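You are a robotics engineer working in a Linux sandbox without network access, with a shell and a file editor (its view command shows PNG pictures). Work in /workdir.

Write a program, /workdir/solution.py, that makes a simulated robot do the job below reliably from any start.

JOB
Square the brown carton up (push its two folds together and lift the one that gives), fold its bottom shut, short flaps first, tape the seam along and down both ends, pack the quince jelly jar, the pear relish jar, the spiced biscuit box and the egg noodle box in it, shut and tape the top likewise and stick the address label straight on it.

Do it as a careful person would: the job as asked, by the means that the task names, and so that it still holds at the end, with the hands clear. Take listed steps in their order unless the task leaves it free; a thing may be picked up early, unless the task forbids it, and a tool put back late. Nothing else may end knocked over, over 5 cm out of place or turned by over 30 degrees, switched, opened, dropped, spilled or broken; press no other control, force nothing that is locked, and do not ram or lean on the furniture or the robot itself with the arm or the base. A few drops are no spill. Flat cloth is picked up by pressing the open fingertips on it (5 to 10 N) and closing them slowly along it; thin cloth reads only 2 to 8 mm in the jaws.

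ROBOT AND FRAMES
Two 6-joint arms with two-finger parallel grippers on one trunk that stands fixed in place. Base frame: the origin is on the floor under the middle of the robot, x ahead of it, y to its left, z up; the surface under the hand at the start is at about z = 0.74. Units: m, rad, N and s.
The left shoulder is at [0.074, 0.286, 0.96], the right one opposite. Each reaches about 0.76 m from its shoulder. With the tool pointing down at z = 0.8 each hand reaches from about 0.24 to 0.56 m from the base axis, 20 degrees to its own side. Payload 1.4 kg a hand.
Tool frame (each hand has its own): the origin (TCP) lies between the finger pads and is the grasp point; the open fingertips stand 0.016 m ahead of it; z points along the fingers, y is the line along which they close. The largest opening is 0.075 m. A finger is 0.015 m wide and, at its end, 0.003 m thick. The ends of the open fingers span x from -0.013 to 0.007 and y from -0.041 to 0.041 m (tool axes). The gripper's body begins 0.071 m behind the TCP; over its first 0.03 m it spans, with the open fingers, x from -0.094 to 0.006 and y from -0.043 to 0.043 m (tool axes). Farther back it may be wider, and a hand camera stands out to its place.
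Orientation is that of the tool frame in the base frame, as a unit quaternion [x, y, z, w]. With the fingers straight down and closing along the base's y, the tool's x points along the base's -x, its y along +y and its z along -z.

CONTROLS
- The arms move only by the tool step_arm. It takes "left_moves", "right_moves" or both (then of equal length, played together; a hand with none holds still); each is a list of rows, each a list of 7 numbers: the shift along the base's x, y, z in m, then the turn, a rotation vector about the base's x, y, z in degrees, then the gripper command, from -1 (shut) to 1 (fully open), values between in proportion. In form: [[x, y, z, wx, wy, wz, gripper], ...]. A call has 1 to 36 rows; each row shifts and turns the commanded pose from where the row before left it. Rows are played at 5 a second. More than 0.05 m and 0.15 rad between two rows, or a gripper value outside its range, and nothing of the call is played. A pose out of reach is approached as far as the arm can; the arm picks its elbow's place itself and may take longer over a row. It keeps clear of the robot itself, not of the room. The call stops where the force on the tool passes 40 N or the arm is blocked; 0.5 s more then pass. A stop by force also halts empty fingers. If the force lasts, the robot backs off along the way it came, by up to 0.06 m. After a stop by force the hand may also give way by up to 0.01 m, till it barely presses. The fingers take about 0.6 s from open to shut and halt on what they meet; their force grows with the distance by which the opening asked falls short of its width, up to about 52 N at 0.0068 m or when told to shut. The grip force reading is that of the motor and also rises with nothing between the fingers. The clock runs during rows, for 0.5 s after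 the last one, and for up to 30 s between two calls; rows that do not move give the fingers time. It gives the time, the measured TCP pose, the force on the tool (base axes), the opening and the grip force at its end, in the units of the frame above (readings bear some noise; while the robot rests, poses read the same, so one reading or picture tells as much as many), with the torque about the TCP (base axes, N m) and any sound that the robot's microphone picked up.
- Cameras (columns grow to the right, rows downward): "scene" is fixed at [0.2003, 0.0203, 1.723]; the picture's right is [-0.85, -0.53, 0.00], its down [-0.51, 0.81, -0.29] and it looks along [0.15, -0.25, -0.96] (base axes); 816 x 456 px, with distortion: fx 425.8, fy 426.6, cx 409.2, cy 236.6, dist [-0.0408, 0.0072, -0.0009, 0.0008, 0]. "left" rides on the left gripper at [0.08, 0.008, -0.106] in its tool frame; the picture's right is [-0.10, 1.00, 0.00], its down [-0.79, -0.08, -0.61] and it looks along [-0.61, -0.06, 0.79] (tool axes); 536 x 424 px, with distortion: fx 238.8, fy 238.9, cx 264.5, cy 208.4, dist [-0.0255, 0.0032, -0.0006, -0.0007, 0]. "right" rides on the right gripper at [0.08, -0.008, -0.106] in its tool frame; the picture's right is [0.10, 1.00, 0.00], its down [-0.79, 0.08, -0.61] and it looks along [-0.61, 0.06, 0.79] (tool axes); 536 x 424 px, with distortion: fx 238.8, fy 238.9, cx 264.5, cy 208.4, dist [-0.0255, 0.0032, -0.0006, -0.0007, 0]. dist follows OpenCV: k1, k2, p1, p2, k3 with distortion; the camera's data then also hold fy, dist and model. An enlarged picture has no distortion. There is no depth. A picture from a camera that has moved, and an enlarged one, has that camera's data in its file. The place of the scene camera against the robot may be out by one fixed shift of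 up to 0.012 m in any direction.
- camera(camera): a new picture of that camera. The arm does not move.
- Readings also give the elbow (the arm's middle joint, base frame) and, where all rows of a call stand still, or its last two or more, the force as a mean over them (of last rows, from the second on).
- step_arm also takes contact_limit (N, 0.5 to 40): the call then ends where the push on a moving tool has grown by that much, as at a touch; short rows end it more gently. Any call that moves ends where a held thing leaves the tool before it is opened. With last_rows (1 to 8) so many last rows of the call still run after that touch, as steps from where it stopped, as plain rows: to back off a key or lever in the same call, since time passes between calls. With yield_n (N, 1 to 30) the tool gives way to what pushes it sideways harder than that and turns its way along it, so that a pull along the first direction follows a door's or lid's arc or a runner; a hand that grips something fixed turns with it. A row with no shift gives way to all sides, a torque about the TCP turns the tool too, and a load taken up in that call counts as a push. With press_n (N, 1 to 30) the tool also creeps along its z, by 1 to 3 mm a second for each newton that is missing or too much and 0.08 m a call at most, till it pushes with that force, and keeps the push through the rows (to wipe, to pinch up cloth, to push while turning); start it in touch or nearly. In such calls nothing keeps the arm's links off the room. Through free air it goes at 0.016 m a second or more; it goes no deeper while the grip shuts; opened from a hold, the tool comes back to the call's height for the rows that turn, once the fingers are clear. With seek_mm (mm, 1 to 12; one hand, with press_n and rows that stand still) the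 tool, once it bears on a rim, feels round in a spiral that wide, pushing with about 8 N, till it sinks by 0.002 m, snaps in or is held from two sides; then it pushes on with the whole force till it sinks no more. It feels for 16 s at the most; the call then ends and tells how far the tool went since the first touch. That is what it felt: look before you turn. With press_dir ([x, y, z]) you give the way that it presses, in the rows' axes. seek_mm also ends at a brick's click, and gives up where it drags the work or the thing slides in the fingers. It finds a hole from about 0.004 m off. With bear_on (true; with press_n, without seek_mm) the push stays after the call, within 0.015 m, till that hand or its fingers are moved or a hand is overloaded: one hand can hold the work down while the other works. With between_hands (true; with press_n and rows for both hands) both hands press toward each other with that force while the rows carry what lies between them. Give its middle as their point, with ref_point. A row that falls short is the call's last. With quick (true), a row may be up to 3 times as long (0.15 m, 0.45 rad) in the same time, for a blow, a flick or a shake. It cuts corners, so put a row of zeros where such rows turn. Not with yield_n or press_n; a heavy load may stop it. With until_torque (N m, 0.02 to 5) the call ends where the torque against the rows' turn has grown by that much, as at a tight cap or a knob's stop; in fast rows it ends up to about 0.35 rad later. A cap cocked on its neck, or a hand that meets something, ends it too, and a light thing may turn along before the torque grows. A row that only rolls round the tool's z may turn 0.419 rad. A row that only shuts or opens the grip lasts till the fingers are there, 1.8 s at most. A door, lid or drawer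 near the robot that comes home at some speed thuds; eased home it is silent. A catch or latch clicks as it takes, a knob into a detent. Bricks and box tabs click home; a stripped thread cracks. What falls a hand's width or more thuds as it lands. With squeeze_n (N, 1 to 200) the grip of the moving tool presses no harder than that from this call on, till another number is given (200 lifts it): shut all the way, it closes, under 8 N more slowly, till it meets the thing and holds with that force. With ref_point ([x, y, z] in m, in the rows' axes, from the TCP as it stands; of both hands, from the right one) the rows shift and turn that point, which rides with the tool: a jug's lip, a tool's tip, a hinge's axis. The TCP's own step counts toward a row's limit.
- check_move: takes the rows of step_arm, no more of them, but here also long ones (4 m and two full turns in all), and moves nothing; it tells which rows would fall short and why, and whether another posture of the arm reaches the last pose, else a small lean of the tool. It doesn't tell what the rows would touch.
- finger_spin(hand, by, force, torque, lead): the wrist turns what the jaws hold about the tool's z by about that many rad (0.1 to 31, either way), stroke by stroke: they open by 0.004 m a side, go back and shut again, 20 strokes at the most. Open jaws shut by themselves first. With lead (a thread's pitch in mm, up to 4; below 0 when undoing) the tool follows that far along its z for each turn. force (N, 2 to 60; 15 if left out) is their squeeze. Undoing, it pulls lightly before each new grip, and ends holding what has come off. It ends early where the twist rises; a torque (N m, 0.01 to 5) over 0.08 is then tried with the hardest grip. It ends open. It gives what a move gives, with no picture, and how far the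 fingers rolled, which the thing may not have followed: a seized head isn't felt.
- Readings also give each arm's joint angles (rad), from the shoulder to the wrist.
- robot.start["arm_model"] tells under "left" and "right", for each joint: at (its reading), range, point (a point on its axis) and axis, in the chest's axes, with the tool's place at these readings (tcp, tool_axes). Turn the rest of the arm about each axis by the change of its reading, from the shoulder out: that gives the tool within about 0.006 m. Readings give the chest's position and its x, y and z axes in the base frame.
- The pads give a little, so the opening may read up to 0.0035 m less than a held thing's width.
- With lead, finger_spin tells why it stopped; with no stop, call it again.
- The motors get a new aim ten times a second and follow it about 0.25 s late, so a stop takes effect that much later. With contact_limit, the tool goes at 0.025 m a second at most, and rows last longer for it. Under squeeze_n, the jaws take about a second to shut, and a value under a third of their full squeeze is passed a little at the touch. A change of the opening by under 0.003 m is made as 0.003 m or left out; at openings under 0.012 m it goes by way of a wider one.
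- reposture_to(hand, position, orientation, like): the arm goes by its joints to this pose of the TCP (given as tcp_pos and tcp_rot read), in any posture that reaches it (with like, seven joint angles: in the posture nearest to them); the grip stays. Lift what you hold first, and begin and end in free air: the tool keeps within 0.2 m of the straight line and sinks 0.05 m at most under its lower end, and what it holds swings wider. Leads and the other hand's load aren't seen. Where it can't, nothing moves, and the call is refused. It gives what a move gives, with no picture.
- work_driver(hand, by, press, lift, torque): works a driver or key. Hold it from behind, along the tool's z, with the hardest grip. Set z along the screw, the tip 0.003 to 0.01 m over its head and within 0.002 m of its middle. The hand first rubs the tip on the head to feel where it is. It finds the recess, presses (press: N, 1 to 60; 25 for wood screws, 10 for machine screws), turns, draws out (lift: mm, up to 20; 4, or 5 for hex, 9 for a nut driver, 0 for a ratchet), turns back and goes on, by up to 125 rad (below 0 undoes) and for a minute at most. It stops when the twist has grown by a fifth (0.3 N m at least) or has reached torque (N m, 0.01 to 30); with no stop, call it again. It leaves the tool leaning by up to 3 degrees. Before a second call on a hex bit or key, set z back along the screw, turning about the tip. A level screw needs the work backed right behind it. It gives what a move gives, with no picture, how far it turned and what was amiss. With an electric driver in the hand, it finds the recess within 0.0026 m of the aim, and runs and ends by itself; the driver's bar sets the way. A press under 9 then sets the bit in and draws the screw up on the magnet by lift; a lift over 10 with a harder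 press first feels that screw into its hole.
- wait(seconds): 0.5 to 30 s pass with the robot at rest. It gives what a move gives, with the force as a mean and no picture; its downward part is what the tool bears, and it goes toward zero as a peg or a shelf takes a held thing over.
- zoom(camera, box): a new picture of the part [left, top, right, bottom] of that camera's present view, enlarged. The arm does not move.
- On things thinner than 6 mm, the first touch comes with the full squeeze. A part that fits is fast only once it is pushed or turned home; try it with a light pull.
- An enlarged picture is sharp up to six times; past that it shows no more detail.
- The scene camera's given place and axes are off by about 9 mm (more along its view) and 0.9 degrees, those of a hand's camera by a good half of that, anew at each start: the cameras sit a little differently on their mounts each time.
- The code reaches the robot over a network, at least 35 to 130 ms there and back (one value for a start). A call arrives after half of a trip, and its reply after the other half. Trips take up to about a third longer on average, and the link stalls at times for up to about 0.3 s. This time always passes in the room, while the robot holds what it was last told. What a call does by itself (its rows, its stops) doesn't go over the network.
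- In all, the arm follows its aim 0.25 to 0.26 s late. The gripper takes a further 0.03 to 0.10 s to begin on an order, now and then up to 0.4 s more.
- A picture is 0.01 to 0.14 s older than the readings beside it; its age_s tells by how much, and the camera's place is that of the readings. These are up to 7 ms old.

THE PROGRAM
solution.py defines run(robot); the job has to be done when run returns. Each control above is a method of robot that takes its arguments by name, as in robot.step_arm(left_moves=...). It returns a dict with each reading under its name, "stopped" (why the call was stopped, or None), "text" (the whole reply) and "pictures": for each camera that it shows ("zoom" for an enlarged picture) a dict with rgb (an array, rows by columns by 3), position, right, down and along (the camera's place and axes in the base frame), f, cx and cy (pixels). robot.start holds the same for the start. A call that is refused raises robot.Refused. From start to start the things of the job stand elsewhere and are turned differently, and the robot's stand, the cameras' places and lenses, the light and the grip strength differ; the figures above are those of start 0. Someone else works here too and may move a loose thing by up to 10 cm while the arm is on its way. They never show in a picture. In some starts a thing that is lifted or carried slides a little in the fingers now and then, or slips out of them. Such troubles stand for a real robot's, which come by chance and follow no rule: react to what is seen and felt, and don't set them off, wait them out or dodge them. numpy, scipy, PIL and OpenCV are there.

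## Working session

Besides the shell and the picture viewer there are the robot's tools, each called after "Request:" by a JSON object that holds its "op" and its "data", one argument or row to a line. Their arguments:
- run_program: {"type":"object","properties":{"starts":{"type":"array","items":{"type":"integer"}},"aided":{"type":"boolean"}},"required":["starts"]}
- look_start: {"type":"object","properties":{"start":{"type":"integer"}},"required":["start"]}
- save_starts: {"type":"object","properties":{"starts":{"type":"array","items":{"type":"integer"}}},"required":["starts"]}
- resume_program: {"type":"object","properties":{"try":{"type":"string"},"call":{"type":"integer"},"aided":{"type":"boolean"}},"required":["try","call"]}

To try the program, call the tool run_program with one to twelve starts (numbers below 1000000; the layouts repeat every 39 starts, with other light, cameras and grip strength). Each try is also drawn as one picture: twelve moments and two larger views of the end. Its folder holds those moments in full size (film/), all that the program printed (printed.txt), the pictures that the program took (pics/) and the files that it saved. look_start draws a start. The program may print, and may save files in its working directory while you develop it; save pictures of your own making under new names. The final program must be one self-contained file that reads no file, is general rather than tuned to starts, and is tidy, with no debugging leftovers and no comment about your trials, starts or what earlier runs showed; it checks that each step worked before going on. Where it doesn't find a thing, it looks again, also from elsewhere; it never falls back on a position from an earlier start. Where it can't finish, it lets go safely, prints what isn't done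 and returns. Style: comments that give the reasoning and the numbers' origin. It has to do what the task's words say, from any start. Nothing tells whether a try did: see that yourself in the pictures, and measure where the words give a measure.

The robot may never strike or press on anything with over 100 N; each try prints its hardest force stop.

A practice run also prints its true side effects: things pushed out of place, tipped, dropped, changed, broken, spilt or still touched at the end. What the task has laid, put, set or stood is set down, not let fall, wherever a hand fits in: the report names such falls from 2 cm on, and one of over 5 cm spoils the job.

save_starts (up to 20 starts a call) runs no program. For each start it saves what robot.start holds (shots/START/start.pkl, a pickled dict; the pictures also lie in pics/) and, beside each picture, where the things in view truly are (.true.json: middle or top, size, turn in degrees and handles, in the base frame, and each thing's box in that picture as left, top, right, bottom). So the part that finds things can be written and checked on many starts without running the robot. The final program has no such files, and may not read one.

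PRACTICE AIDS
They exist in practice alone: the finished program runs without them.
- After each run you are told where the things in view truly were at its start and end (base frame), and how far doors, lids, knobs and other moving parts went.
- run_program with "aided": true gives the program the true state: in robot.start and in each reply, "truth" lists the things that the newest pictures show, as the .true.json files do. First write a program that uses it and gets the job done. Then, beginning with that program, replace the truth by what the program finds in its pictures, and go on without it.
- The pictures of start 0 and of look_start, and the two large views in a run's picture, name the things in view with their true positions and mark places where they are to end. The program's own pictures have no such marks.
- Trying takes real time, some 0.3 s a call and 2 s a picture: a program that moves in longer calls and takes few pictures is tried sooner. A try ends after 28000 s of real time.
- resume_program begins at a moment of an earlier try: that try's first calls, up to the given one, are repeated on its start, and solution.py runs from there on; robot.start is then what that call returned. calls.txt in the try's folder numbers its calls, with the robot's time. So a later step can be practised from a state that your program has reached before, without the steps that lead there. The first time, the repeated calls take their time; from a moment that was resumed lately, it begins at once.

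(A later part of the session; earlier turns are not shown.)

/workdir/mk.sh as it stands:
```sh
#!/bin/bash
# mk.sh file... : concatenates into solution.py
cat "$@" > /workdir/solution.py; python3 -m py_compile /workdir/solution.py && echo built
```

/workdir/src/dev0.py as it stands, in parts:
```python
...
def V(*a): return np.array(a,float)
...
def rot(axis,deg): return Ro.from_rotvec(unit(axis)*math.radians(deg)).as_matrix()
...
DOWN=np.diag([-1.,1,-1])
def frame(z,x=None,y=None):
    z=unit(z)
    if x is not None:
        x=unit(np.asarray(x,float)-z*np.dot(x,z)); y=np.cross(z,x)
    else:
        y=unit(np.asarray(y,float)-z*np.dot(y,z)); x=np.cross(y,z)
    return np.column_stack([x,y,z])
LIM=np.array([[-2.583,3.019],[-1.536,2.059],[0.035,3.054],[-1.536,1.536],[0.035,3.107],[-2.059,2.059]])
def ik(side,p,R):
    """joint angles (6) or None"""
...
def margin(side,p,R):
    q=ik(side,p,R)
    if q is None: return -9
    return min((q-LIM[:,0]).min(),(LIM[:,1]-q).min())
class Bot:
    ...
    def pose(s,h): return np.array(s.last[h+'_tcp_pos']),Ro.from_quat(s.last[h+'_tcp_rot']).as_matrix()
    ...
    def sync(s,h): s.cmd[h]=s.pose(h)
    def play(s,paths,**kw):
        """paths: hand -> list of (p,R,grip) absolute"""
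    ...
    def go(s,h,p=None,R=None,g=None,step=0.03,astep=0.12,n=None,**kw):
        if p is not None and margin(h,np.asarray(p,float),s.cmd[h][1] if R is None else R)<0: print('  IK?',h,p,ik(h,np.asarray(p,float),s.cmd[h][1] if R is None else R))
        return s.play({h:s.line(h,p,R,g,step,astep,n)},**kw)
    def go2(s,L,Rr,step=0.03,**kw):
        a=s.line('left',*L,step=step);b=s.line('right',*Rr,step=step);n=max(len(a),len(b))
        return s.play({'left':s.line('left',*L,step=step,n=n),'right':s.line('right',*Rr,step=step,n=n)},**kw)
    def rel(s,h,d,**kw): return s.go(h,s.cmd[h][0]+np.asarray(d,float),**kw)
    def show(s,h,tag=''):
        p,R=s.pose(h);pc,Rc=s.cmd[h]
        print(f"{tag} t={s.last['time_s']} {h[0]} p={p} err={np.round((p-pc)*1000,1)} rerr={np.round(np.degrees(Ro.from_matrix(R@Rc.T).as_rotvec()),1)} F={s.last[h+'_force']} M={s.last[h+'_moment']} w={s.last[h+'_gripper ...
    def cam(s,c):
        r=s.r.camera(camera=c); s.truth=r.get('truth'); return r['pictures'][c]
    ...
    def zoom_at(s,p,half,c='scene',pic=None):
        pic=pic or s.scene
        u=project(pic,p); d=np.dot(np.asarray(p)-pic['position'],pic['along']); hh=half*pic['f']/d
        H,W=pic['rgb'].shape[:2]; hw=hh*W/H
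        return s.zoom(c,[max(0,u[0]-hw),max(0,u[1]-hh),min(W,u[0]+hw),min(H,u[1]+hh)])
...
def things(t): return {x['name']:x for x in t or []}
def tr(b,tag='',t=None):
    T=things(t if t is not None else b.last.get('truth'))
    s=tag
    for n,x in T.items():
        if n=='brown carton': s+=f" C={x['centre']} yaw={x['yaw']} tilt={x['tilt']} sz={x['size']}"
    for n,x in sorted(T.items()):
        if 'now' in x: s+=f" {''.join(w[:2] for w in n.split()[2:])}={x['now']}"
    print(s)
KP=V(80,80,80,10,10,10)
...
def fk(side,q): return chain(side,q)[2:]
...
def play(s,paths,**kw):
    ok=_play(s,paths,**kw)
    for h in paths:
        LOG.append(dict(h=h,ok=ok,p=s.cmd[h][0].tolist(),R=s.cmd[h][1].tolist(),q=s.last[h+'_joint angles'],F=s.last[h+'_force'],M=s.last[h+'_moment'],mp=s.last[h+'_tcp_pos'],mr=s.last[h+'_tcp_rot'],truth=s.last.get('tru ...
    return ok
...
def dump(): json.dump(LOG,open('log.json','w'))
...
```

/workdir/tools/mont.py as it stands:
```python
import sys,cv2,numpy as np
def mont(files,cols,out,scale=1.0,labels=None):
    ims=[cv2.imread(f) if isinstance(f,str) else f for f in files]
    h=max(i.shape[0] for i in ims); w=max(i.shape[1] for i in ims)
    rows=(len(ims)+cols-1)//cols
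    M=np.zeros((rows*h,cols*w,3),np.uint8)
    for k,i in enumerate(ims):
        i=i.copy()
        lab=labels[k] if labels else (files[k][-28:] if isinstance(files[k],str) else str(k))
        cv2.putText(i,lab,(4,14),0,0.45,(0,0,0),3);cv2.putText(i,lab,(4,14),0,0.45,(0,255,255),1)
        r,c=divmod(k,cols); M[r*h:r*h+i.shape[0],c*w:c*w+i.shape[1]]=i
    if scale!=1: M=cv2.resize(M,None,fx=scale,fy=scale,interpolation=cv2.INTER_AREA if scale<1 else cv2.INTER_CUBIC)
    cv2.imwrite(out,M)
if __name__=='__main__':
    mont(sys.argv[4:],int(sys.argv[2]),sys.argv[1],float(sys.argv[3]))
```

View /workdir/view/a.jpg

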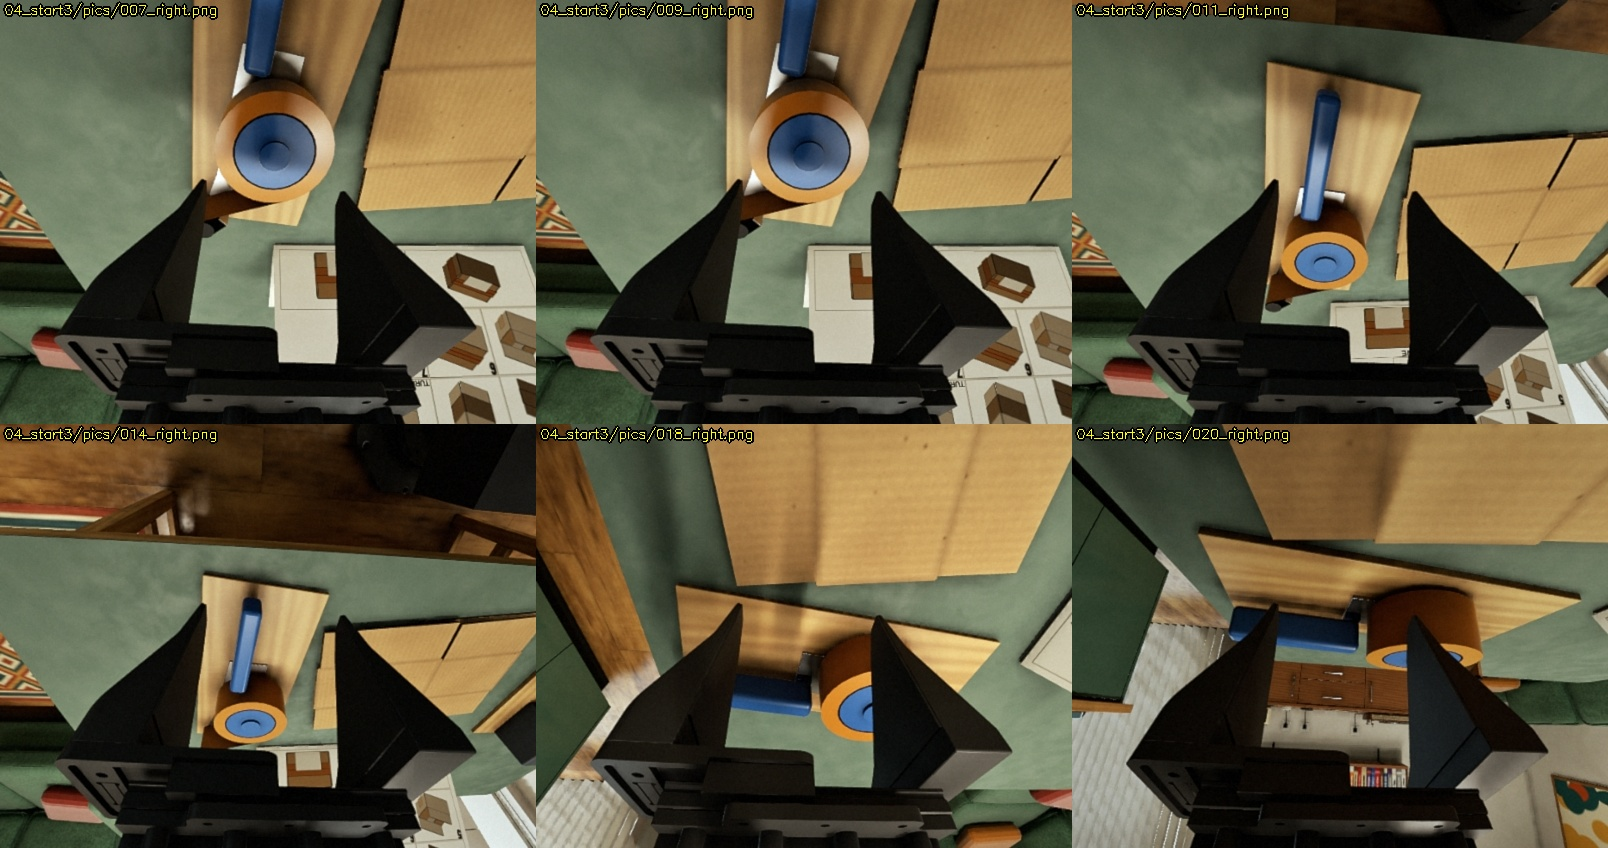

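```bash
cd /workdir; python3 tools/mont.py view/a.jpg 2 0.9 runs/004_start3/pics/038_zoom.png runs/004_start3/pics/039_zoom.png runs/004_start3/pics/03{0,4}_left.png; python3 - <<'E'
import json,glob
for s in range(0,39):
  for f in glob.glob(f'shots/{s}/pics/*scene.true.json'):
    for t in json.load(open(f))['things']:
        if 'gun' in t['name']: print(s,t)
E
```

```text
15 {'name': 'blue tape gun', 'centre': [0.473, -0.591, 0.777], 'size': [0.307, 0.125, 0.058], 'yaw': 11.0, 'tilt': 0, 'foot_top_z': [0.748, 0.806], 'handles': [[0.385, -0.627, 0.777]], 'box': [593, 207, 647, 336]}
27 {'name': 'blue tape gun', 'centre': [0.48, -0.576, 0.777], 'size': [0.307, 0.125, 0.058], 'yaw': 14.0, 'tilt': 0, 'foot_top_z': [0.748, 0.806], 'handles': [[0.393, -0.616, 0.777]], 'box': [698, 161, 790, 334]}
28 {'name': 'blue tape gun', 'centre': [0.475, -0.551, 0.777], 'size': [0.307, 0.125, 0.058], 'yaw': -11.0, 'tilt': 0, 'foot_top_z': [0.748, 0.806], 'handles': [[0.38, -0.551, 0.777]], 'box': [698, 144, 774, 295]}
```

View /workdir/view/a.jpg

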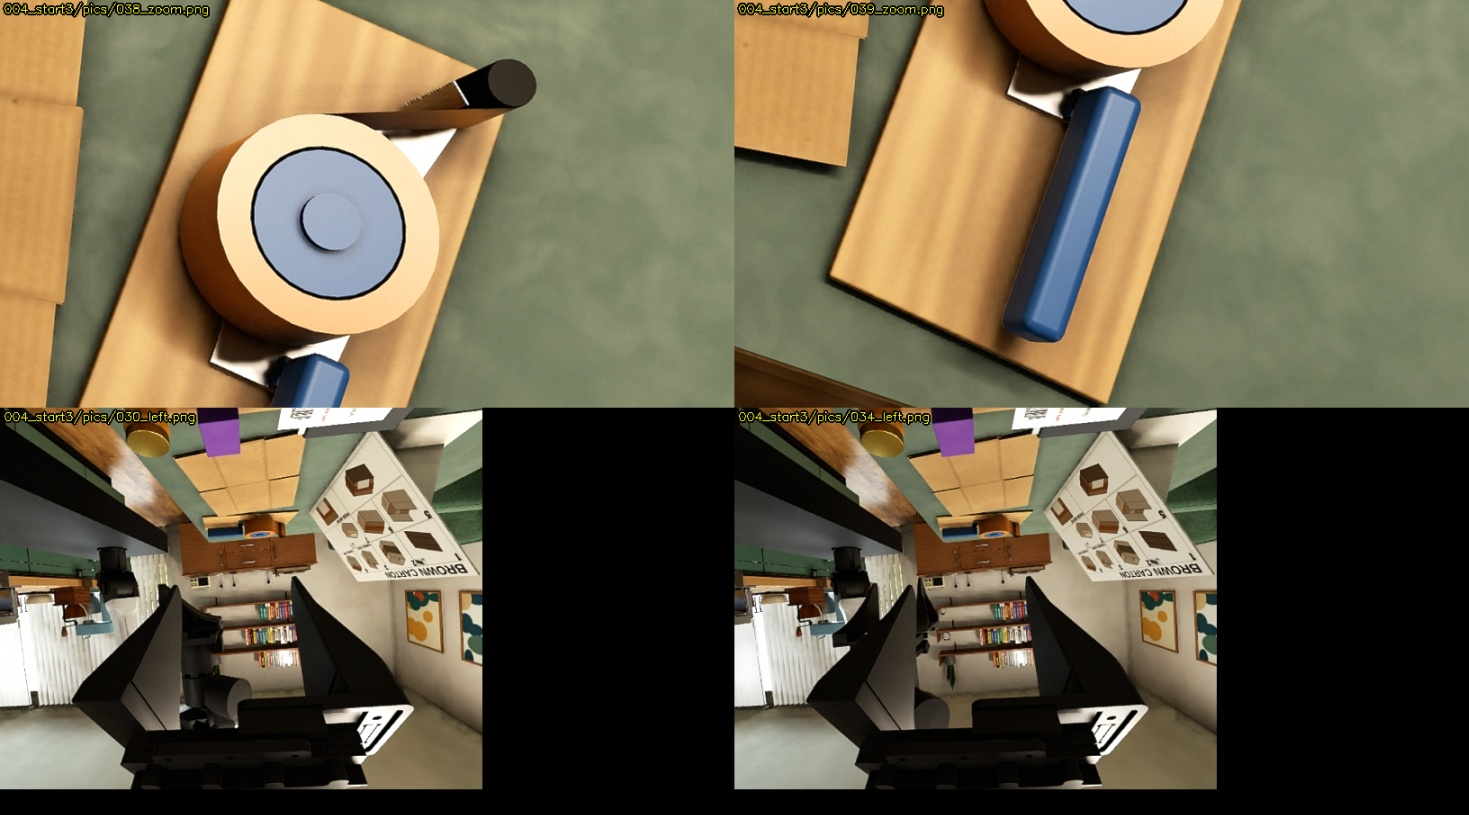

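```bash
cd /workdir; cat > tools/gunsearch.py <<'E'
import sys; sys.path.insert(0,'/workdir/src')
from dev0 import *
ROLLER=V(0.143,-0.052,0)
def grasp(al,sg,u0=-0.06):
    a=math.radians(al)
    z=V(math.sin(a),0,-math.cos(a)); x=sg*V(math.cos(a),0,math.sin(a))
    return V(u0,-0.0175,0),frame(z,x=x)
def work(d,th):
    t=math.radians(th); u=-d*math.cos(t)-Z*math.sin(t); v=-d*math.sin(t)+Z*math.cos(t)
    return np.column_stack([u,v,np.cross(u,v)])
def tool(G,roller,gr):
    return roller+G@(gr[0]-ROLLER),G@gr[1]
if __name__=='__main__':
  for al,sg in ((-30,-1),(0,-1),(20,-1),(35,-1),(50,-1),(0,1),(30,1),(50,1),(70,1)):
    gr=grasp(al,sg)
    res=[]
    for psi in range(0,360,15):
        d=rot(Z,psi)@X
        for cx in (0.3,0.35,0.4,0.45,0.5):
            for cy in (-0.3,-0.2,-0.1,0):
                c=V(cx,cy,0)
                m=9
                for top in (0.845,0.912):
                    for s,dz,th in ((-0.105,-0.04,80),(-0.105,0.01,70),(0,0.01,45),(0.105,0.01,20),(0.105,-0.04,0)):
                        p,R=tool(work(d,th),c+s*d+(top+dz)*Z,gr)
                        mm=margin('right',p,R)
                        w=p-R@V(0.044,0,0.1664)
                        if math.hypot(w[0]-0.06,w[1]+0.3)<0.15: mm=min(mm,-0.01)
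                        m=min(m,mm)
                res.append((m,psi,cx,cy))
    res.sort(reverse=True)
    print(al,sg,[(round(math.degrees(r[0])),)+r[1:] for r in res[:7]],sum(r[0]>0.05 for r in res))
E
python3 tools/gunsearch.py
```

```text
-30 -1 [(-39, 90, 0.5, 0), (-42, 120, 0.5, -0.3), (-44, 165, 0.35, 0), (-45, 90, 0.45, 0), (-45, 135, 0.5, -0.2), (-46, 150, 0.45, -0.1), (-47, 90, 0.5, -0.1)] 0
0 -1 [(-52, 165, 0.3, -0.2), (-52, 60, 0.5, -0.3), (-52, 60, 0.4, -0.2), (-52, 60, 0.35, -0.2), (-52, 45, 0.4, -0.2), (-52, 45, 0.4, -0.3), (-52, 180, 0.5, 0)] 0
20 -1 [(-11, 150, 0.3, -0.2), (-12, 210, 0.3, 0), (-16, 135, 0.3, -0.3), (-20, 165, 0.3, -0.2), (-23, 180, 0.4, -0.2), (-23, 120, 0.3, -0.3), (-23, 165, 0.35, -0.2)] 0
35 -1 [(-8, 180, 0.3, -0.1), (-9, 135, 0.35, -0.3), (-15, 150, 0.35, -0.2), (-20, 135, 0.3, -0.3), (-21, 165, 0.3, -0.2), (-21, 165, 0.35, -0.2), (-25, 150, 0.3, -0.2)] 0
50 -1 [(-9, 180, 0.35, -0.1), (-12, 135, 0.4, -0.3), (-15, 165, 0.4, -0.2), (-16, 180, 0.3, -0.1), (-20, 135, 0.35, -0.3), (-21, 165, 0.35, -0.2), (-22, 165, 0.35, -0.1)] 0
0 1 [(28, 120, 0.5, 0), (28, 120, 0.45, 0), (28, 105, 0.5, -0.1), (27, 90, 0.5, -0.2), (27, 120, 0.4, 0), (25, 105, 0.45, -0.1), (24, 75, 0.5, -0.3)] 34
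30 1 [(19, 135, 0.5, 0), (13, 135, 0.45, 0), (11, 120, 0.5, -0.1), (8, 105, 0.5, -0.3), (8, 150, 0.35, 0), (8, 135, 0.4, 0), (7, 105, 0.5, -0.2)] 17
50 1 [(0, 135, 0.5, -0.1), (-1, 150, 0.45, -0.3), (-1, 120, 0.5, -0.3), (-3, 180, 0.4, -0.1), (-3, 135, 0.5, -0.2), (-4, 165, 0.4, -0.2), (-5, 165, 0.4, 0)] 0
70 1 [(-12, 165, 0.4, -0.2), (-16, 180, 0.35, -0.1), (-16, 150, 0.4, -0.3), (-22, 165, 0.35, -0.2), (-23, 195, 0.3, -0.1), (-23, 180, 0.3, -0.1), (-24, 150, 0.35, -0.3)] 0
```

```bash
cd /workdir
cat > src/dev1.py <<'E'
# ---- dev1 additions
def qmeas(b,h): return ik(h,*b.pose(h)) if ik(h,*b.pose(h)) is not None else np.delete(np.array(b.last[h+'_joint angles']),2)
_play1=Bot.play
def play1(s,paths,**kw):
    ok=_play1(s,paths,**kw)
    t=s.last['text']
    if 'out of reach' in t:
        i=t.index('out of reach'); print('  SHORT',t[max(0,i-12):i+220].replace('\n',' '))
        for h in paths: s.sync(h)
        return False
    for k in ('sound','heard','thud','click'):
        if k in t: i=t.index(k); print('  SOUND',t[max(0,i-40):i+100].replace('\n',' ')); break
    return ok
Bot.play=play1
def jpath(h,q0,q1,g=None,step=0.035,astep=0.12):
    n=1
    while True:
        P=[fk(h,q0+(q1-q0)*k/n) for k in range(n+1)]
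        if all(np.linalg.norm(a[0]-c[0])<step and Ro.from_matrix(a[1]@c[1].T).magnitude()<astep for a,c in zip(P,P[1:])): break
        n+=1+n//8
    return [(p,R,g) for p,R in P[1:]]
def jgo(b,h,p,R,g=None,**kw):
    q1=ik(h,np.asarray(p,float),R)
    if q1 is None or margin(h,np.asarray(p,float),R)<0: print('  IK!',h,p,q1)
    return b.play({h:jpath(h,ik(h,*b.cmd[h]),q1,g)},**kw)
def settle(b,h,p,R,n=2):
    q=ik(h,np.asarray(p,float),R)
    for i in range(n):
        e=q-qmeas(b,h)
        if np.linalg.norm(b.pose(h)[0]-p)<0.001 and abs(e).max()<0.008: break
        b.go(h,*fk(h,np.clip(ik(h,*b.cmd[h])+e,LIM[:,0]+.003,LIM[:,1]-.003)),n=2)
def put(b,h,p,R,g=None,**kw):
    b.go(h,p,R,g,**kw); settle(b,h,p,R)
def lagtau(b,h): return (ik(h,*b.cmd[h])-qmeas(b,h))*KP
def tg(b,name,t=None):
    x=things(t if t is not None else b.last.get('truth')).get(name)
    return x and {k:x[k] for k in x if k not in('box','name')}
ROLLER=V(0.143,-0.052,0)
def gwork(d,th):
    t=math.radians(th); u=-d*math.cos(t)-Z*math.sin(t); v=-d*math.sin(t)+Z*math.cos(t)
    return np.column_stack([u,v,np.cross(u,v)])
def ggrasp(al,sg,u0=-0.06,w0=0):
    a=math.radians(al)
    return V(u0,-0.0175,w0),frame(V(math.sin(a),0,-math.cos(a)),x=sg*V(math.cos(a),0,math.sin(a)))
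def gtool(G,roller,gr): return roller+G@(gr[0]-ROLLER),G@gr[1]
def look(h,eye,at,up=None):
    """tool pose that puts hand camera at eye looking at 'at' (best wrist margin)"""
    s=1 if h=='left' else -1
    Cc=np.column_stack([V(-0.10*s,1,0),V(-0.79,-0.08*s,-0.61),V(-0.61,-0.06*s,0.79)]); U,_,W=np.linalg.svd(Cc); Cc=U@W
    best=None
    for a in range(0,360,15):
        F=frame(np.asarray(at)-eye,x=X+0.01*Y)@rot(Z,a); R=F@Cc.T; p=eye-R@V(0.08,0.008*s,-0.106)
        m=min(margin(h,p,R),0.5)
        q=ik(h,p,R)
        if q is None: continue
        m-=0.05*abs(q[5])
        if best is None or m>best[0]: best=(m,p,R)
    return best[1:]
E
cat > exp/e6.py <<'E'
def run(robot):
    b=Bot(robot); b.scene=robot.start['pictures']['scene']
    b.go2((V(0.3,0.3,0.96),DOWN),(V(0.3,-0.2,0.96),DOWN))
    b.cam('scene'); g=tg(b,'blue tape gun',b.truth); print(g); tr(b,'',b.truth)
    g0=V(*g['centre']); G=rot(Z,g['yaw'])
    gr=ggrasp(0,-1,-0.055,-0.002)
    p,R=g0+G@gr[0],G@gr[1]
    b.go('right',p+0.12*Z,R); put(b,'right',p+0.06*Z,R); b.cam('right'); put(b,'right',p,R); b.show('right'); t0=lagtau(b,'right'); print(t0)
    b.cam('right')
    b.go('right',g=-1); b.show('right','shut');print(tg(b,'blue tape gun'))
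    b.rel('right',0.06*Z,step=0.01); b.show('right','lift'); print(lagtau(b,'right')); print(tg(b,'blue tape gun'))
    b.cam('right'); print(tg(b,'blue tape gun',b.truth))
    b.last=robot.wait(seconds=3); b.show('right','wait');print(tg(b,'blue tape gun'))
    b.rel('right',-0.02*Z,step=0.01); b.show('right','lower'); print(lagtau(b,'right')); print(tg(b,'blue tape gun'))
    # turn about the roll
    c=g0+G@V(0.03,0.01,0); G2=rot(Z,35); g2=c-G2@V(0.03,0.01,0)
    p,R=g2+G2@gr[0],G2@gr[1]
    b.go('right',p+0.04*Z,R); b.go('right',p,R,step=0.01); b.go('right',g=1); b.go('right',p+0.1*Z,R); b.cam('right'); print(tg(b,'blue tape gun',b.truth),g2)
    gr=ggrasp(0,1,-0.055,-0.002); p,R=g2+G2@gr[0],G2@gr[1]
    jgo(b,'right',p+0.1*Z,R); print(ik('right',p,R)); put(b,'right',p,R); b.cam('right')
    b.go('right',g=-1); b.show('right','shut');print(tg(b,'blue tape gun'))
    b.rel('right',0.1*Z,step=0.02); b.show('right','lift'); print(lagtau(b,'right')); print(tg(b,'blue tape gun'))
    b.zoom_at(g2+0.1*Z,0.2)
    d=Y
    p,R=gtool(gwork(d,90),V(0.47,-0.3,0.85),gr); print(ik('right',p,R))
    jgo(b,'right',p,R); b.show('right','upright'); print(lagtau(b,'right')); print(tg(b,'blue tape gun'))
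    jgo(b,'left',*look('left',V(0.36,0.0,0.92),V(0.47,-0.3,0.93))); b.cam('left'); print(tg(b,'blue tape gun',b.truth))
    b.cam('scene')
    dump()
E
./mk.sh src/dev0.py src/dev1.py exp/e6.py
```

```text
built
```

Request:
{"op": "run_program", "data": {
  "starts": [3],
  "aided": true
}}

```text
start 3: the program crashed; ended at 2 s after 2 calls; force stops 0; side effects: none; picture: runs/013_start3/film.png
truly, at the start (base frame, m): quince jelly jar middle [0.306, 0.101, 0.782], turned -90.0 degrees; brown carton inside top [0.377, -0.218, 0.811], turned -82.0 degrees; pear relish jar middle [0.306, 0.005, 0.782], turned -90.0 degrees; spiced biscuit box middle [0.391, 0.105, 0.776], turned -90.0 degrees; egg noodle box middle [0.391, -0.005, 0.781], turned -90.0 degrees; address label middle [0.511, 0.052, 0.823], turned -90.0 degrees; brown carton left bottom flap middle [0.337, -0.196, 0.748], turned to 0.0 degrees (shut 90.0, open 0.0); brown carton front bottom flap middle [0.337, -0.224, 0.742], turned to 0.0 degrees (shut 90.0, open 0.0); brown carton left wall middle [0.418, -0.185, 0.748], turned to 2.0 degrees (shut 90.0, open 0.0); brown carton back bottom flap middle [0.355, -0.357, 0.75], turned to 0.0 degrees (shut 90.0, open 0.0); brown carton back wall middle [0.44, -0.346, 0.75], turned to 178.0 degrees (shut 90.0, open 0.0); brown carton left top flap middle [0.498, -0.174, 0.748], turned to 0.0 degrees (shut 90.0, open 0.0); brown carton front top flap middle [0.506, -0.201, 0.742], turned to 0.0 degrees (shut 90.0, open 0.0); brown carton back top flap middle [0.524, -0.335, 0.75], turned to 0.0 degrees (shut 90.0, open 0.0); parts board middle [0.436, 0.053, 0.744], turned -90.0 degrees; label feeder middle [0.537, 0.052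, 0.785], turned -90.0 degrees
truly, at the end (base frame, m): quince jelly jar middle [0.306, 0.101, 0.782], turned -90.0 degrees; brown carton inside top [0.377, -0.218, 0.811], turned -82.0 degrees; pear relish jar middle [0.306, 0.005, 0.782], turned -90.0 degrees; spiced biscuit box middle [0.391, 0.105, 0.776], turned -90.0 degrees; egg noodle box middle [0.391, -0.005, 0.781], turned -90.0 degrees; address label middle [0.511, 0.052, 0.823], turned -90.0 degrees; brown carton left bottom flap middle [0.337, -0.196, 0.748], turned to 0.0 degrees (shut 90.0, open 0.0); brown carton front bottom flap middle [0.337, -0.224, 0.742], turned to 0.0 degrees (shut 90.0, open 0.0); brown carton left wall middle [0.418, -0.185, 0.748], turned to 2.0 degrees (shut 90.0, open 0.0); brown carton back bottom flap middle [0.355, -0.357, 0.75], turned to 0.0 degrees (shut 90.0, open 0.0); brown carton back wall middle [0.44, -0.346, 0.75], turned to 178.0 degrees (shut 90.0, open 0.0); brown carton left top flap middle [0.498, -0.174, 0.748], turned to 0.0 degrees (shut 90.0, open 0.0); brown carton front top flap middle [0.506, -0.201, 0.742], turned to 0.0 degrees (shut 90.0, open 0.0); brown carton back top flap middle [0.524, -0.335, 0.75], turned to 0.0 degrees (shut 90.0, open 0.0); parts board middle [0.436, 0.053, 0.744], turned -90.0 degrees; label feeder middle [0.537, 0.052, 0.785], turned -90.0 degrees
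truly, parts that move: brown carton left bottom flap turns from 90 (shut) to 0 (open) degrees: 0 at the start, 0 to 0 on the way, 0 at the end; brown carton front bottom flap turns from 90 (shut) to 0 (open) degrees: 0 at the start, 0 to 0 on the way, 0 at the end; brown carton left wall turns from 90 (shut) to 0 (open) degrees: 2 at the start, 2 to 2 on the way, 2 at the end; brown carton back bottom flap turns from 90 (shut) to 0 (open) degrees: 0 at the start, 0 to 0 on the way, 0 at the end; brown carton back wall turns from 90 (shut) to 0 (open) degrees: 178 at the start, 178 to 178 on the way, 178 at the end; brown carton left top flap turns from 90 (shut) to 0 (open) degrees: 0 at the start, 0 to 0 on the way, 0 at the end; brown carton front top flap turns from 90 (shut) to 0 (open) degrees: 0 at the start, 0 to 0 on the way, 0 at the end; brown carton back top flap turns from 90 (shut) to 0 (open) degrees: 0 at the start, 0 to 0 on the way, 0 at the end
None
 babofl=0.0 batofl=0.0 bawa=178.0 frbofl=0.0 frtofl=0.0 lebofl=0.0 letofl=0.0 lewa=2.0
Traceback (most recent call last):
  File "solution.py", line 227, in run
    g0=V(*g['centre']); G=rot(Z,g['yaw'])
          ~^^^^^^^^^^
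TypeError: 'NoneType' object is not subscriptable
```

```bash
cd /workdir; sed -i "s/g=tg(b,'blue tape gun',b.truth); print(g)/g=tg(b,'blue tape gun',robot.start['truth']); print(g)/" exp/e6.py; ./mk.sh src/dev0.py src/dev1.py exp/e6.py
```

```text
built
```

Request:
{"op": "run_program", "data": {
  "starts": [28],
  "aided": true
}}

```text
start 28: the program ran to its end; ended at 49 s after 33 calls; force stops 1, the hardest at 106 N; side effects: parcel gun is still touched; picture: runs/014_start28/film.png
truly, at the start (base frame, m): quince jelly jar middle [0.365, 0.137, 0.782], turned -95.0 degrees; brown carton inside top [0.434, -0.153, 0.811], turned -115.0 degrees; pear relish jar middle [0.358, 0.042, 0.782], turned -95.0 degrees; spiced biscuit box middle [0.45, 0.135, 0.776], turned -95.0 degrees; egg noodle box middle [0.442, 0.025, 0.781], turned -95.0 degrees; address label middle [0.566, 0.073, 0.823], turned -95.0 degrees; brown carton back bottom flap middle [0.342, -0.259, 0.75], turned to 0.0 degrees (shut 90.0, open 0.0); brown carton back wall middle [0.419, -0.294, 0.75], turned to 178.0 degrees (shut 90.0, open 0.0); brown carton front bottom flap middle [0.398, -0.136, 0.742], turned to 0.0 degrees (shut 90.0, open 0.0); brown carton left bottom flap middle [0.413, -0.113, 0.748], turned to 0.0 degrees (shut 90.0, open 0.0); brown carton left wall middle [0.486, -0.146, 0.748], turned to 2.0 degrees (shut 90.0, open 0.0); brown carton back top flap middle [0.496, -0.33, 0.75], turned to 0.0 degrees (shut 90.0, open 0.0); brown carton front top flap middle [0.552, -0.207, 0.742], turned to 0.0 degrees (shut 90.0, open 0.0); brown carton left top flap middle [0.56, -0.18, 0.748], turned to 0.0 degrees (shut 90.0, open 0.0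); blue tape gun middle [0.475, -0.551, 0.777], turned -11.0 degrees; parts board middle [0.491, 0.079, 0.744], turned -95.0 degrees
truly, at the end (base frame, m): brown carton middle [0.475, -0.171, 0.742], turned -115.0 degrees; quince jelly jar middle [0.365, 0.137, 0.782], turned -95.0 degrees; brown carton inside top [0.434, -0.153, 0.811], turned -115.0 degrees; pear relish jar middle [0.358, 0.042, 0.782], turned -95.0 degrees; spiced biscuit box middle [0.45, 0.135, 0.776], turned -95.0 degrees; egg noodle box middle [0.442, 0.025, 0.781], turned -95.0 degrees; address label middle [0.566, 0.073, 0.823], turned -95.0 degrees; blue tape gun middle [0.458, -0.351, 0.938], turned 169.0 degrees; brown carton left bottom flap middle [0.413, -0.113, 0.748], turned to 0.0 degrees (shut 90.0, open 0.0); brown carton front bottom flap middle [0.398, -0.136, 0.742], turned to 0.0 degrees (shut 90.0, open 0.0); brown carton left wall middle [0.486, -0.146, 0.748], turned to 2.0 degrees (shut 90.0, open 0.0); brown carton back bottom flap middle [0.342, -0.259, 0.75], turned to 0.0 degrees (shut 90.0, open 0.0); brown carton back top flap middle [0.496, -0.33, 0.75], turned to 0.0 degrees (shut 90.0, open 0.0); brown carton back wall middle [0.419, -0.294, 0.75], turned to 178.0 degrees (shut 90.0, open 0.0); brown carton left top flap middle [0.56, -0.18, 0.748], turned to 0.0 degrees (shut 90.0, open 0.0); brown carton front top flap middle [0.552, -0.207, 0.742], turned to 0.0 degrees (shut 90.0, open 0.0)
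truly, parts that move: brown carton back bottom flap turns from 90 (shut) to 0 (open) degrees: 0 at the start, 0 to 0 on the way, 0 at the end; brown carton back wall turns from 90 (shut) to 0 (open) degrees: 178 at the start, 178 to 178 on the way, 178 at the end; brown carton front bottom flap turns from 90 (shut) to 0 (open) degrees: 0 at the start, 0 to 0 on the way, 0 at the end; brown carton left bottom flap turns from 90 (shut) to 0 (open) degrees: 0 at the start, 0 to 0 on the way, 0 at the end; brown carton left wall turns from 90 (shut) to 0 (open) degrees: 2 at the start, 2 to 2 on the way, 2 at the end; brown carton back top flap turns from 90 (shut) to 0 (open) degrees: 0 at the start, 0 to 0 on the way, 0 at the end; brown carton front top flap turns from 90 (shut) to 0 (open) degrees: 0 at the start, 0 to 0 on the way, 0 at the end; brown carton left top flap turns from 90 (shut) to 0 (open) degrees: 0 at the start, 0 to 0 on the way, 0 at the end
2.9] rerr=[ 2.   3.1 -0.2] F=[0.3, -0.5, -6.7] M=[0.01, 0.33, -0.02] w=0.0218 gf=55.2
{'centre': [0.472, -0.534, 0.796], 'size': [0.307, 0.125, 0.058], 'yaw': -10.0, 'tilt': 5, 'foot_top_z': [0.752, 0.839], 'handles': [[0.377, -0.534, 0.804]]}
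lower t=19.4 r p=[ 0.408  -0.5521  0.7937] err=[ -5.1   3.9 -11. ] rerr=[ 1.1  1.8 -0.1] F=[5.2, -3.8, -5.3] M=[0.0, 0.34, 0.05] w=0.0218 gf=55.2
[-0.1118 -2.3642  0.2511 -0.1115 -0.0167 -0.0265]
{'centre': [0.475, -0.537, 0.789], 'size': [0.307, 0.125, 0.058], 'yaw': -11.0, 'tilt': 4, 'foot_top_z': [0.75, 0.829], 'handles': [[0.381, -0.537, 0.795]]}
  IK? right [ 0.4525 -0.6182  0.875 ] None
  SHORT  right hand out of reach, approached as far as the arm can: row 4 (row 4: joint 4 at its end (1 is at the shoulder); short by 0.015 m and 0.0 rad) right joints allow a turn about the tool's z of: [0.0, -0.698] chest position: [-0.00
{'centre': [0.493, -0.553, 0.777], 'size': [0.307, 0.125, 0.058], 'yaw': 36.0, 'tilt': 0, 'foot_top_z': [0.748, 0.806], 'handles': [[0.427, -0.622, 0.777]]} [ 0.4875 -0.5723  0.777 ]
[-0.7668  1.0776  1.013   1.0511  1.5708  1.7639]
  STOP stopped in row 2 (right hand): the force on the tool passed its limit at 106 N (the readings are from after the stop); the commanded pose is now the measured one
shut t=37.3 r p=[ 0.4534 -0.6278  0.7885] err=[-9.6 -0.9  4. ] rerr=[-0.   2.2  0.6] F=[-2.8, -0.6, 5.4] M=[0.25, 0.29, 0.16] w=0.0218 gf=55.3
{'centre': [0.482, -0.571, 0.78], 'size': [0.307, 0.125, 0.058], 'yaw': 37.0, 'tilt': 8, 'foot_top_z': [0.742, 0.818], 'handles': [[0.418, -0.641, 0.783]]}
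lift t=38.9 r p=[ 0.4489 -0.6235  0.8519] err=[-14.1   3.4 -32.6] rerr=[ 0.9  4.8 -0.2] F=[0.6, -0.4, -5.9] M=[-0.25, 0.09, -0.03] w=0.0218 gf=54.7
[-0.0499 -3.1421 -3.0973  0.0766 -0.464   0.0584]
{'centre': [0.478, -0.568, 0.841], 'size': [0.307, 0.125, 0.058], 'yaw': 37.0, 'tilt': 6, 'foot_top_z': [0.801, 0.881], 'handles': [[0.413, -0.638, 0.845]]}
[-0.1396 -0.252   2.5754 -0.7525  1.4312 -0.    ]
upright t=44.7 r p=[ 0.4648 -0.3356  1.0029] err=[ -7.2  -1.1 -45.1] rerr=[ 1.9  7.2 -0.6] F=[4.0, -0.4, -3.7] M=[0.11, 0.01, 0.01] w=0.0218 gf=54.6
[ 0.4162 -3.5646 -3.0856 -0.4416 -0.0379 -0.1478]
{'centre': [0.458, -0.351, 0.938], 'size': [0.307, 0.125, 0.058], 'yaw': 169.0, 'tilt': 79, 'foot_top_z': [0.78, 1.096], 'handles': [[0.477, -0.337, 1.03]]}
{'centre': [0.458, -0.351, 0.938], 'size': [0.307, 0.125, 0.058], 'yaw': 169.0, 'tilt': 79, 'foot_top_z': [0.78, 1.096], 'handles': [[0.477, -0.337, 1.03]]}
```

```bash
cd /workdir; head -16 runs/014_start28/printed.txt | cut -c1-260; ls runs/014_start28/pics | grep png; python3 tools/mont.py view/a.jpg 3 0.7 $(ls runs/014_start28/pics/*.png | tail -8)
```

```text
{'centre': [0.475, -0.551, 0.777], 'size': [0.307, 0.125, 0.058], 'yaw': -11.0, 'tilt': 0, 'foot_top_z': [0.748, 0.806], 'handles': [[0.38, -0.551, 0.777]]}
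 babofl=0.0 batofl=0.0 bawa=178.0 frbofl=0.0 frtofl=0.0 lebofl=0.0 letofl=0.0 lewa=2.0
 t=11.3 r p=[ 0.4156 -0.5552  0.774 ] err=[2.5 0.8 9.3] rerr=[ 0.4 -0.7  0. ] F=[-2.2, 2.1, 2.6] M=[0.07, -0.11, 0.07] w=0.0749 gf=0.1
[ 0.004   1.351   0.687  -0.1866  0.1274  0.0108]
shut t=12.4 r p=[ 0.4196 -0.5573  0.776 ] err=[ 6.5 -1.3 11.3] rerr=[ 0.1 -1.7 -0.2] F=[-1.1, 1.2, 3.5] M=[-0.23, -0.35, 0.03] w=0.0218 gf=54.8
{'centre': [0.488, -0.54, 0.777], 'size': [0.307, 0.125, 0.058], 'yaw': -11.0, 'tilt': 0, 'foot_top_z': [0.748, 0.806], 'handles': [[0.393, -0.54, 0.777]]}
lift t=14.2 r p=[ 0.4028 -0.5496  0.8012] err=[-10.3   6.4 -23.5] rerr=[ 2.   3.3 -0.2] F=[-3.4, 2.6, -6.1] M=[0.0, 0.28, -0.03] w=0.0218 gf=55.2
[ 0.0439 -4.0955 -1.1088 -0.0207 -0.0153 -0.0301]
{'centre': [0.471, -0.534, 0.795], 'size': [0.307, 0.125, 0.058], 'yaw': -11.0, 'tilt': 5, 'foot_top_z': [0.751, 0.839], 'handles': [[0.376, -0.534, 0.803]]}
{'centre': [0.471, -0.534, 0.795], 'size': [0.307, 0.125, 0.058], 'yaw': -11.0, 'tilt': 5, 'foot_top_z': [0.752, 0.839], 'handles': [[0.377, -0.534, 0.804]]}
wait t=17.9 r p=[ 0.4032 -0.5496  0.8018] err=[ -9.9   6.4 -22.9] rerr=[ 2.   3.1 -0.2] F=[0.3, -0.5, -6.7] M=[0.01, 0.33, -0.02] w=0.0218 gf=55.2
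{'centre': [0.472, -0.534, 0.796], 'size': [0.307, 0.125, 0.058], 'yaw': -10.0, 'tilt': 5, 'foot_top_z': [0.752, 0.839], 'handles': [[0.377, -0.534, 0.804]]}
lower t=19.4 r p=[ 0.408  -0.5521  0.7937] err=[ -5.1   3.9 -11. ] rerr=[ 1.1  1.8 -0.1] F=[5.2, -3.8, -5.3] M=[0.0, 0.34, 0.05] w=0.0218 gf=55.2
[-0.1118 -2.3642  0.2511 -0.1115 -0.0167 -0.0265]
{'centre': [0.475, -0.537, 0.789], 'size': [0.307, 0.125, 0.058], 'yaw': -11.0, 'tilt': 4, 'foot_top_z': [0.75, 0.829], 'handles': [[0.381, -0.537, 0.795]]}
  IK? right [ 0.4525 -0.6182  0.875 ] None
000_left.png
000_right.png
000_scene.png
002_scene.png
008_right.png
012_right.png
016_right.png
025_right.png
031_right.png
035_zoom.png
039_left.png
040_scene.png
```

View /workdir/view/a.jpg

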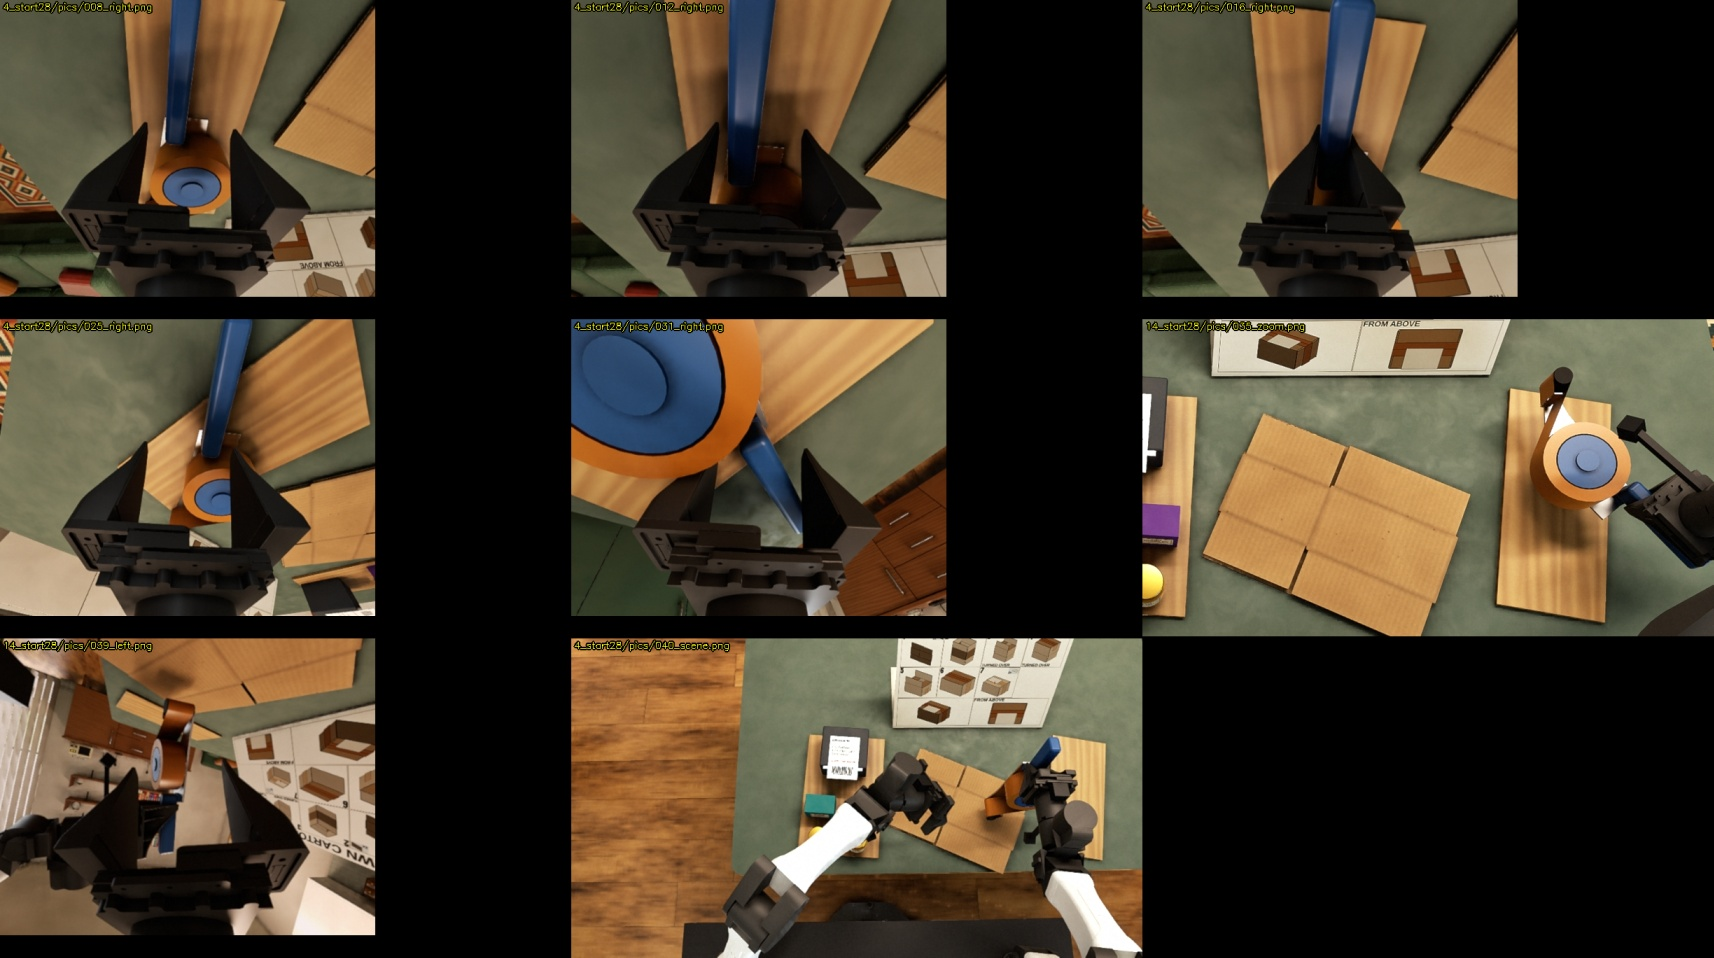

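```bash
cd /workdir
cat > exp/e7.py <<'E'
import pickle
def run(robot):
    b=Bot(robot); rng=np.random.default_rng(1); D=[]
    PARK={'left':V(0.9,0.0,1.5,1.3,1.57,0),'right':V(-0.9,0.0,1.5,1.3,1.57,0)}
    def shot(h):
        b.go(h,n=2); r=robot.camera(camera=h); D.append(dict(h=h,pic=r['pictures'][h],q=b.last[h+'_joint angles'],pose=b.pose(h),cmd=b.cmd[h],F=b.last[h+'_force']))
    b.go2((V(0.25,0.52,0.98),DOWN),(V(0.25,-0.52,0.98),DOWN))
    D.append(dict(h='scene',pic=b.cam('scene')))
    for h in('left','right'):
        home=b.cmd[h]; qs=[]
        while len(qs)<22:
            q=V(rng.uniform(-0.3,1.1),rng.uniform(-0.5,1.1),rng.uniform(0.8,2.5),rng.uniform(-1,1.45),rng.uniform(0.7,2.4),rng.uniform(-1.7,1.7))
            p,R=fk(h,q); eye=p+R@V(0.08,0,-0.106); al=R@V(-0.61,0,0.79)
            if al[2]>-0.45 or not(0.93<p[2]<1.08) or eye[2]<0.95 or not 0.28<p[0]<0.5: continue
            at=eye+al*(0.74-eye[2])/al[2]
            if not(0.3<at[0]<0.65 and -0.35<at[1]<0.1): continue
            if min(pp[2] for pp,_,_ in jpath(h,qs[-1] if qs else ik(h,*home),q))<0.9: continue
            qs.append(q)
        for q in qs:
            b.play({h:jpath(h,ik(h,*b.cmd[h]),q)}); shot(h)
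        q=qs[-1]
        for s in (1,-1,1):
            dq=s*V(.1,-.1,-.1,-.1,.1,.1)*0.6
            b.play({h:jpath(h,ik(h,*b.cmd[h]),q+dq)+jpath(h,q+dq,q)}); shot(h)
        b.play({h:jpath(h,ik(h,*b.cmd[h]),ik(h,*home))})
    pickle.dump((D,robot.start),open('views.pkl','wb'))
E
./mk.sh src/dev0.py src/dev1.py exp/e7.py
```

```text
built
```

Request:
{"op": "run_program", "data": {
  "starts": [28],
  "aided": true
}}

```text
start 28: the program ran to its end; ended at 226 s after 154 calls; force stops 0; side effects: none; picture: runs/015_start28/film.png
truly, at the start (base frame, m): quince jelly jar middle [0.365, 0.137, 0.782], turned -95.0 degrees; brown carton inside top [0.434, -0.153, 0.811], turned -115.0 degrees; pear relish jar middle [0.358, 0.042, 0.782], turned -95.0 degrees; spiced biscuit box middle [0.45, 0.135, 0.776], turned -95.0 degrees; egg noodle box middle [0.442, 0.025, 0.781], turned -95.0 degrees; address label middle [0.566, 0.073, 0.823], turned -95.0 degrees; brown carton back bottom flap middle [0.342, -0.259, 0.75], turned to 0.0 degrees (shut 90.0, open 0.0); brown carton back wall middle [0.419, -0.294, 0.75], turned to 178.0 degrees (shut 90.0, open 0.0); brown carton front bottom flap middle [0.398, -0.136, 0.742], turned to 0.0 degrees (shut 90.0, open 0.0); brown carton left bottom flap middle [0.413, -0.113, 0.748], turned to 0.0 degrees (shut 90.0, open 0.0); brown carton left wall middle [0.486, -0.146, 0.748], turned to 2.0 degrees (shut 90.0, open 0.0); brown carton back top flap middle [0.496, -0.33, 0.75], turned to 0.0 degrees (shut 90.0, open 0.0); brown carton front top flap middle [0.552, -0.207, 0.742], turned to 0.0 degrees (shut 90.0, open 0.0); brown carton left top flap middle [0.56, -0.18, 0.748],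 turned to 0.0 degrees (shut 90.0, open 0.0); blue tape gun middle [0.475, -0.551, 0.777], turned -11.0 degrees; parts board middle [0.491, 0.079, 0.744], turned -95.0 degrees
truly, at the end (base frame, m): brown carton middle [0.475, -0.171, 0.742], turned -115.0 degrees; quince jelly jar middle [0.365, 0.137, 0.782], turned -95.0 degrees; brown carton inside top [0.434, -0.153, 0.811], turned -115.0 degrees; pear relish jar middle [0.358, 0.042, 0.782], turned -95.0 degrees; spiced biscuit box middle [0.45, 0.135, 0.776], turned -95.0 degrees; egg noodle box middle [0.442, 0.025, 0.781], turned -95.0 degrees; address label middle [0.566, 0.073, 0.823], turned -95.0 degrees; blue tape gun middle [0.475, -0.551, 0.777], turned -11.0 degrees; parts board middle [0.476, -0.552, 0.744], turned -101.0 degrees; brown carton right bottom flap middle [0.334, -0.286, 0.744], turned to -0.0 degrees (shut 90.0, open 0.0); brown carton right wall middle [0.407, -0.319, 0.744], turned to 2.0 degrees (shut 90.0, open 0.0); brown carton back bottom flap middle [0.342, -0.259, 0.75], turned to 0.0 degrees (shut 90.0, open 0.0); brown carton back wall middle [0.419, -0.294, 0.75], turned to 178.0 degrees (shut 90.0, open 0.0); brown carton right top flap middle [0.481, -0.353, 0.744], turned to -0.0 degrees (shut 90.0, open 0.0); brown carton back top flap middle [0.496, -0.33, 0.75], turned to 0.0 degrees (shut 90.0, open 0.0)
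truly, parts that move: brown carton back bottom flap turns from 90 (shut) to 0 (open) degrees: 0 at the start, 0 to 0 on the way, 0 at the end; brown carton back wall turns from 90 (shut) to 0 (open) degrees: 178 at the start, 178 to 178 on the way, 178 at the end; brown carton front bottom flap turns from 90 (shut) to 0 (open) degrees: 0 at the start, 0 to 0 on the way, 0 at the end; brown carton left bottom flap turns from 90 (shut) to 0 (open) degrees: 0 at the start, 0 to 0 on the way, 0 at the end; brown carton left wall turns from 90 (shut) to 0 (open) degrees: 2 at the start, 2 to 2 on the way, 2 at the end; brown carton back top flap turns from 90 (shut) to 0 (open) degrees: 0 at the start, 0 to 0 on the way, 0 at the end; brown carton front top flap turns from 90 (shut) to 0 (open) degrees: 0 at the start, 0 to 0 on the way, 0 at the end; brown carton left top flap turns from 90 (shut) to 0 (open) degrees: 0 at the start, 0 to 0 on the way, 0 at the end
```

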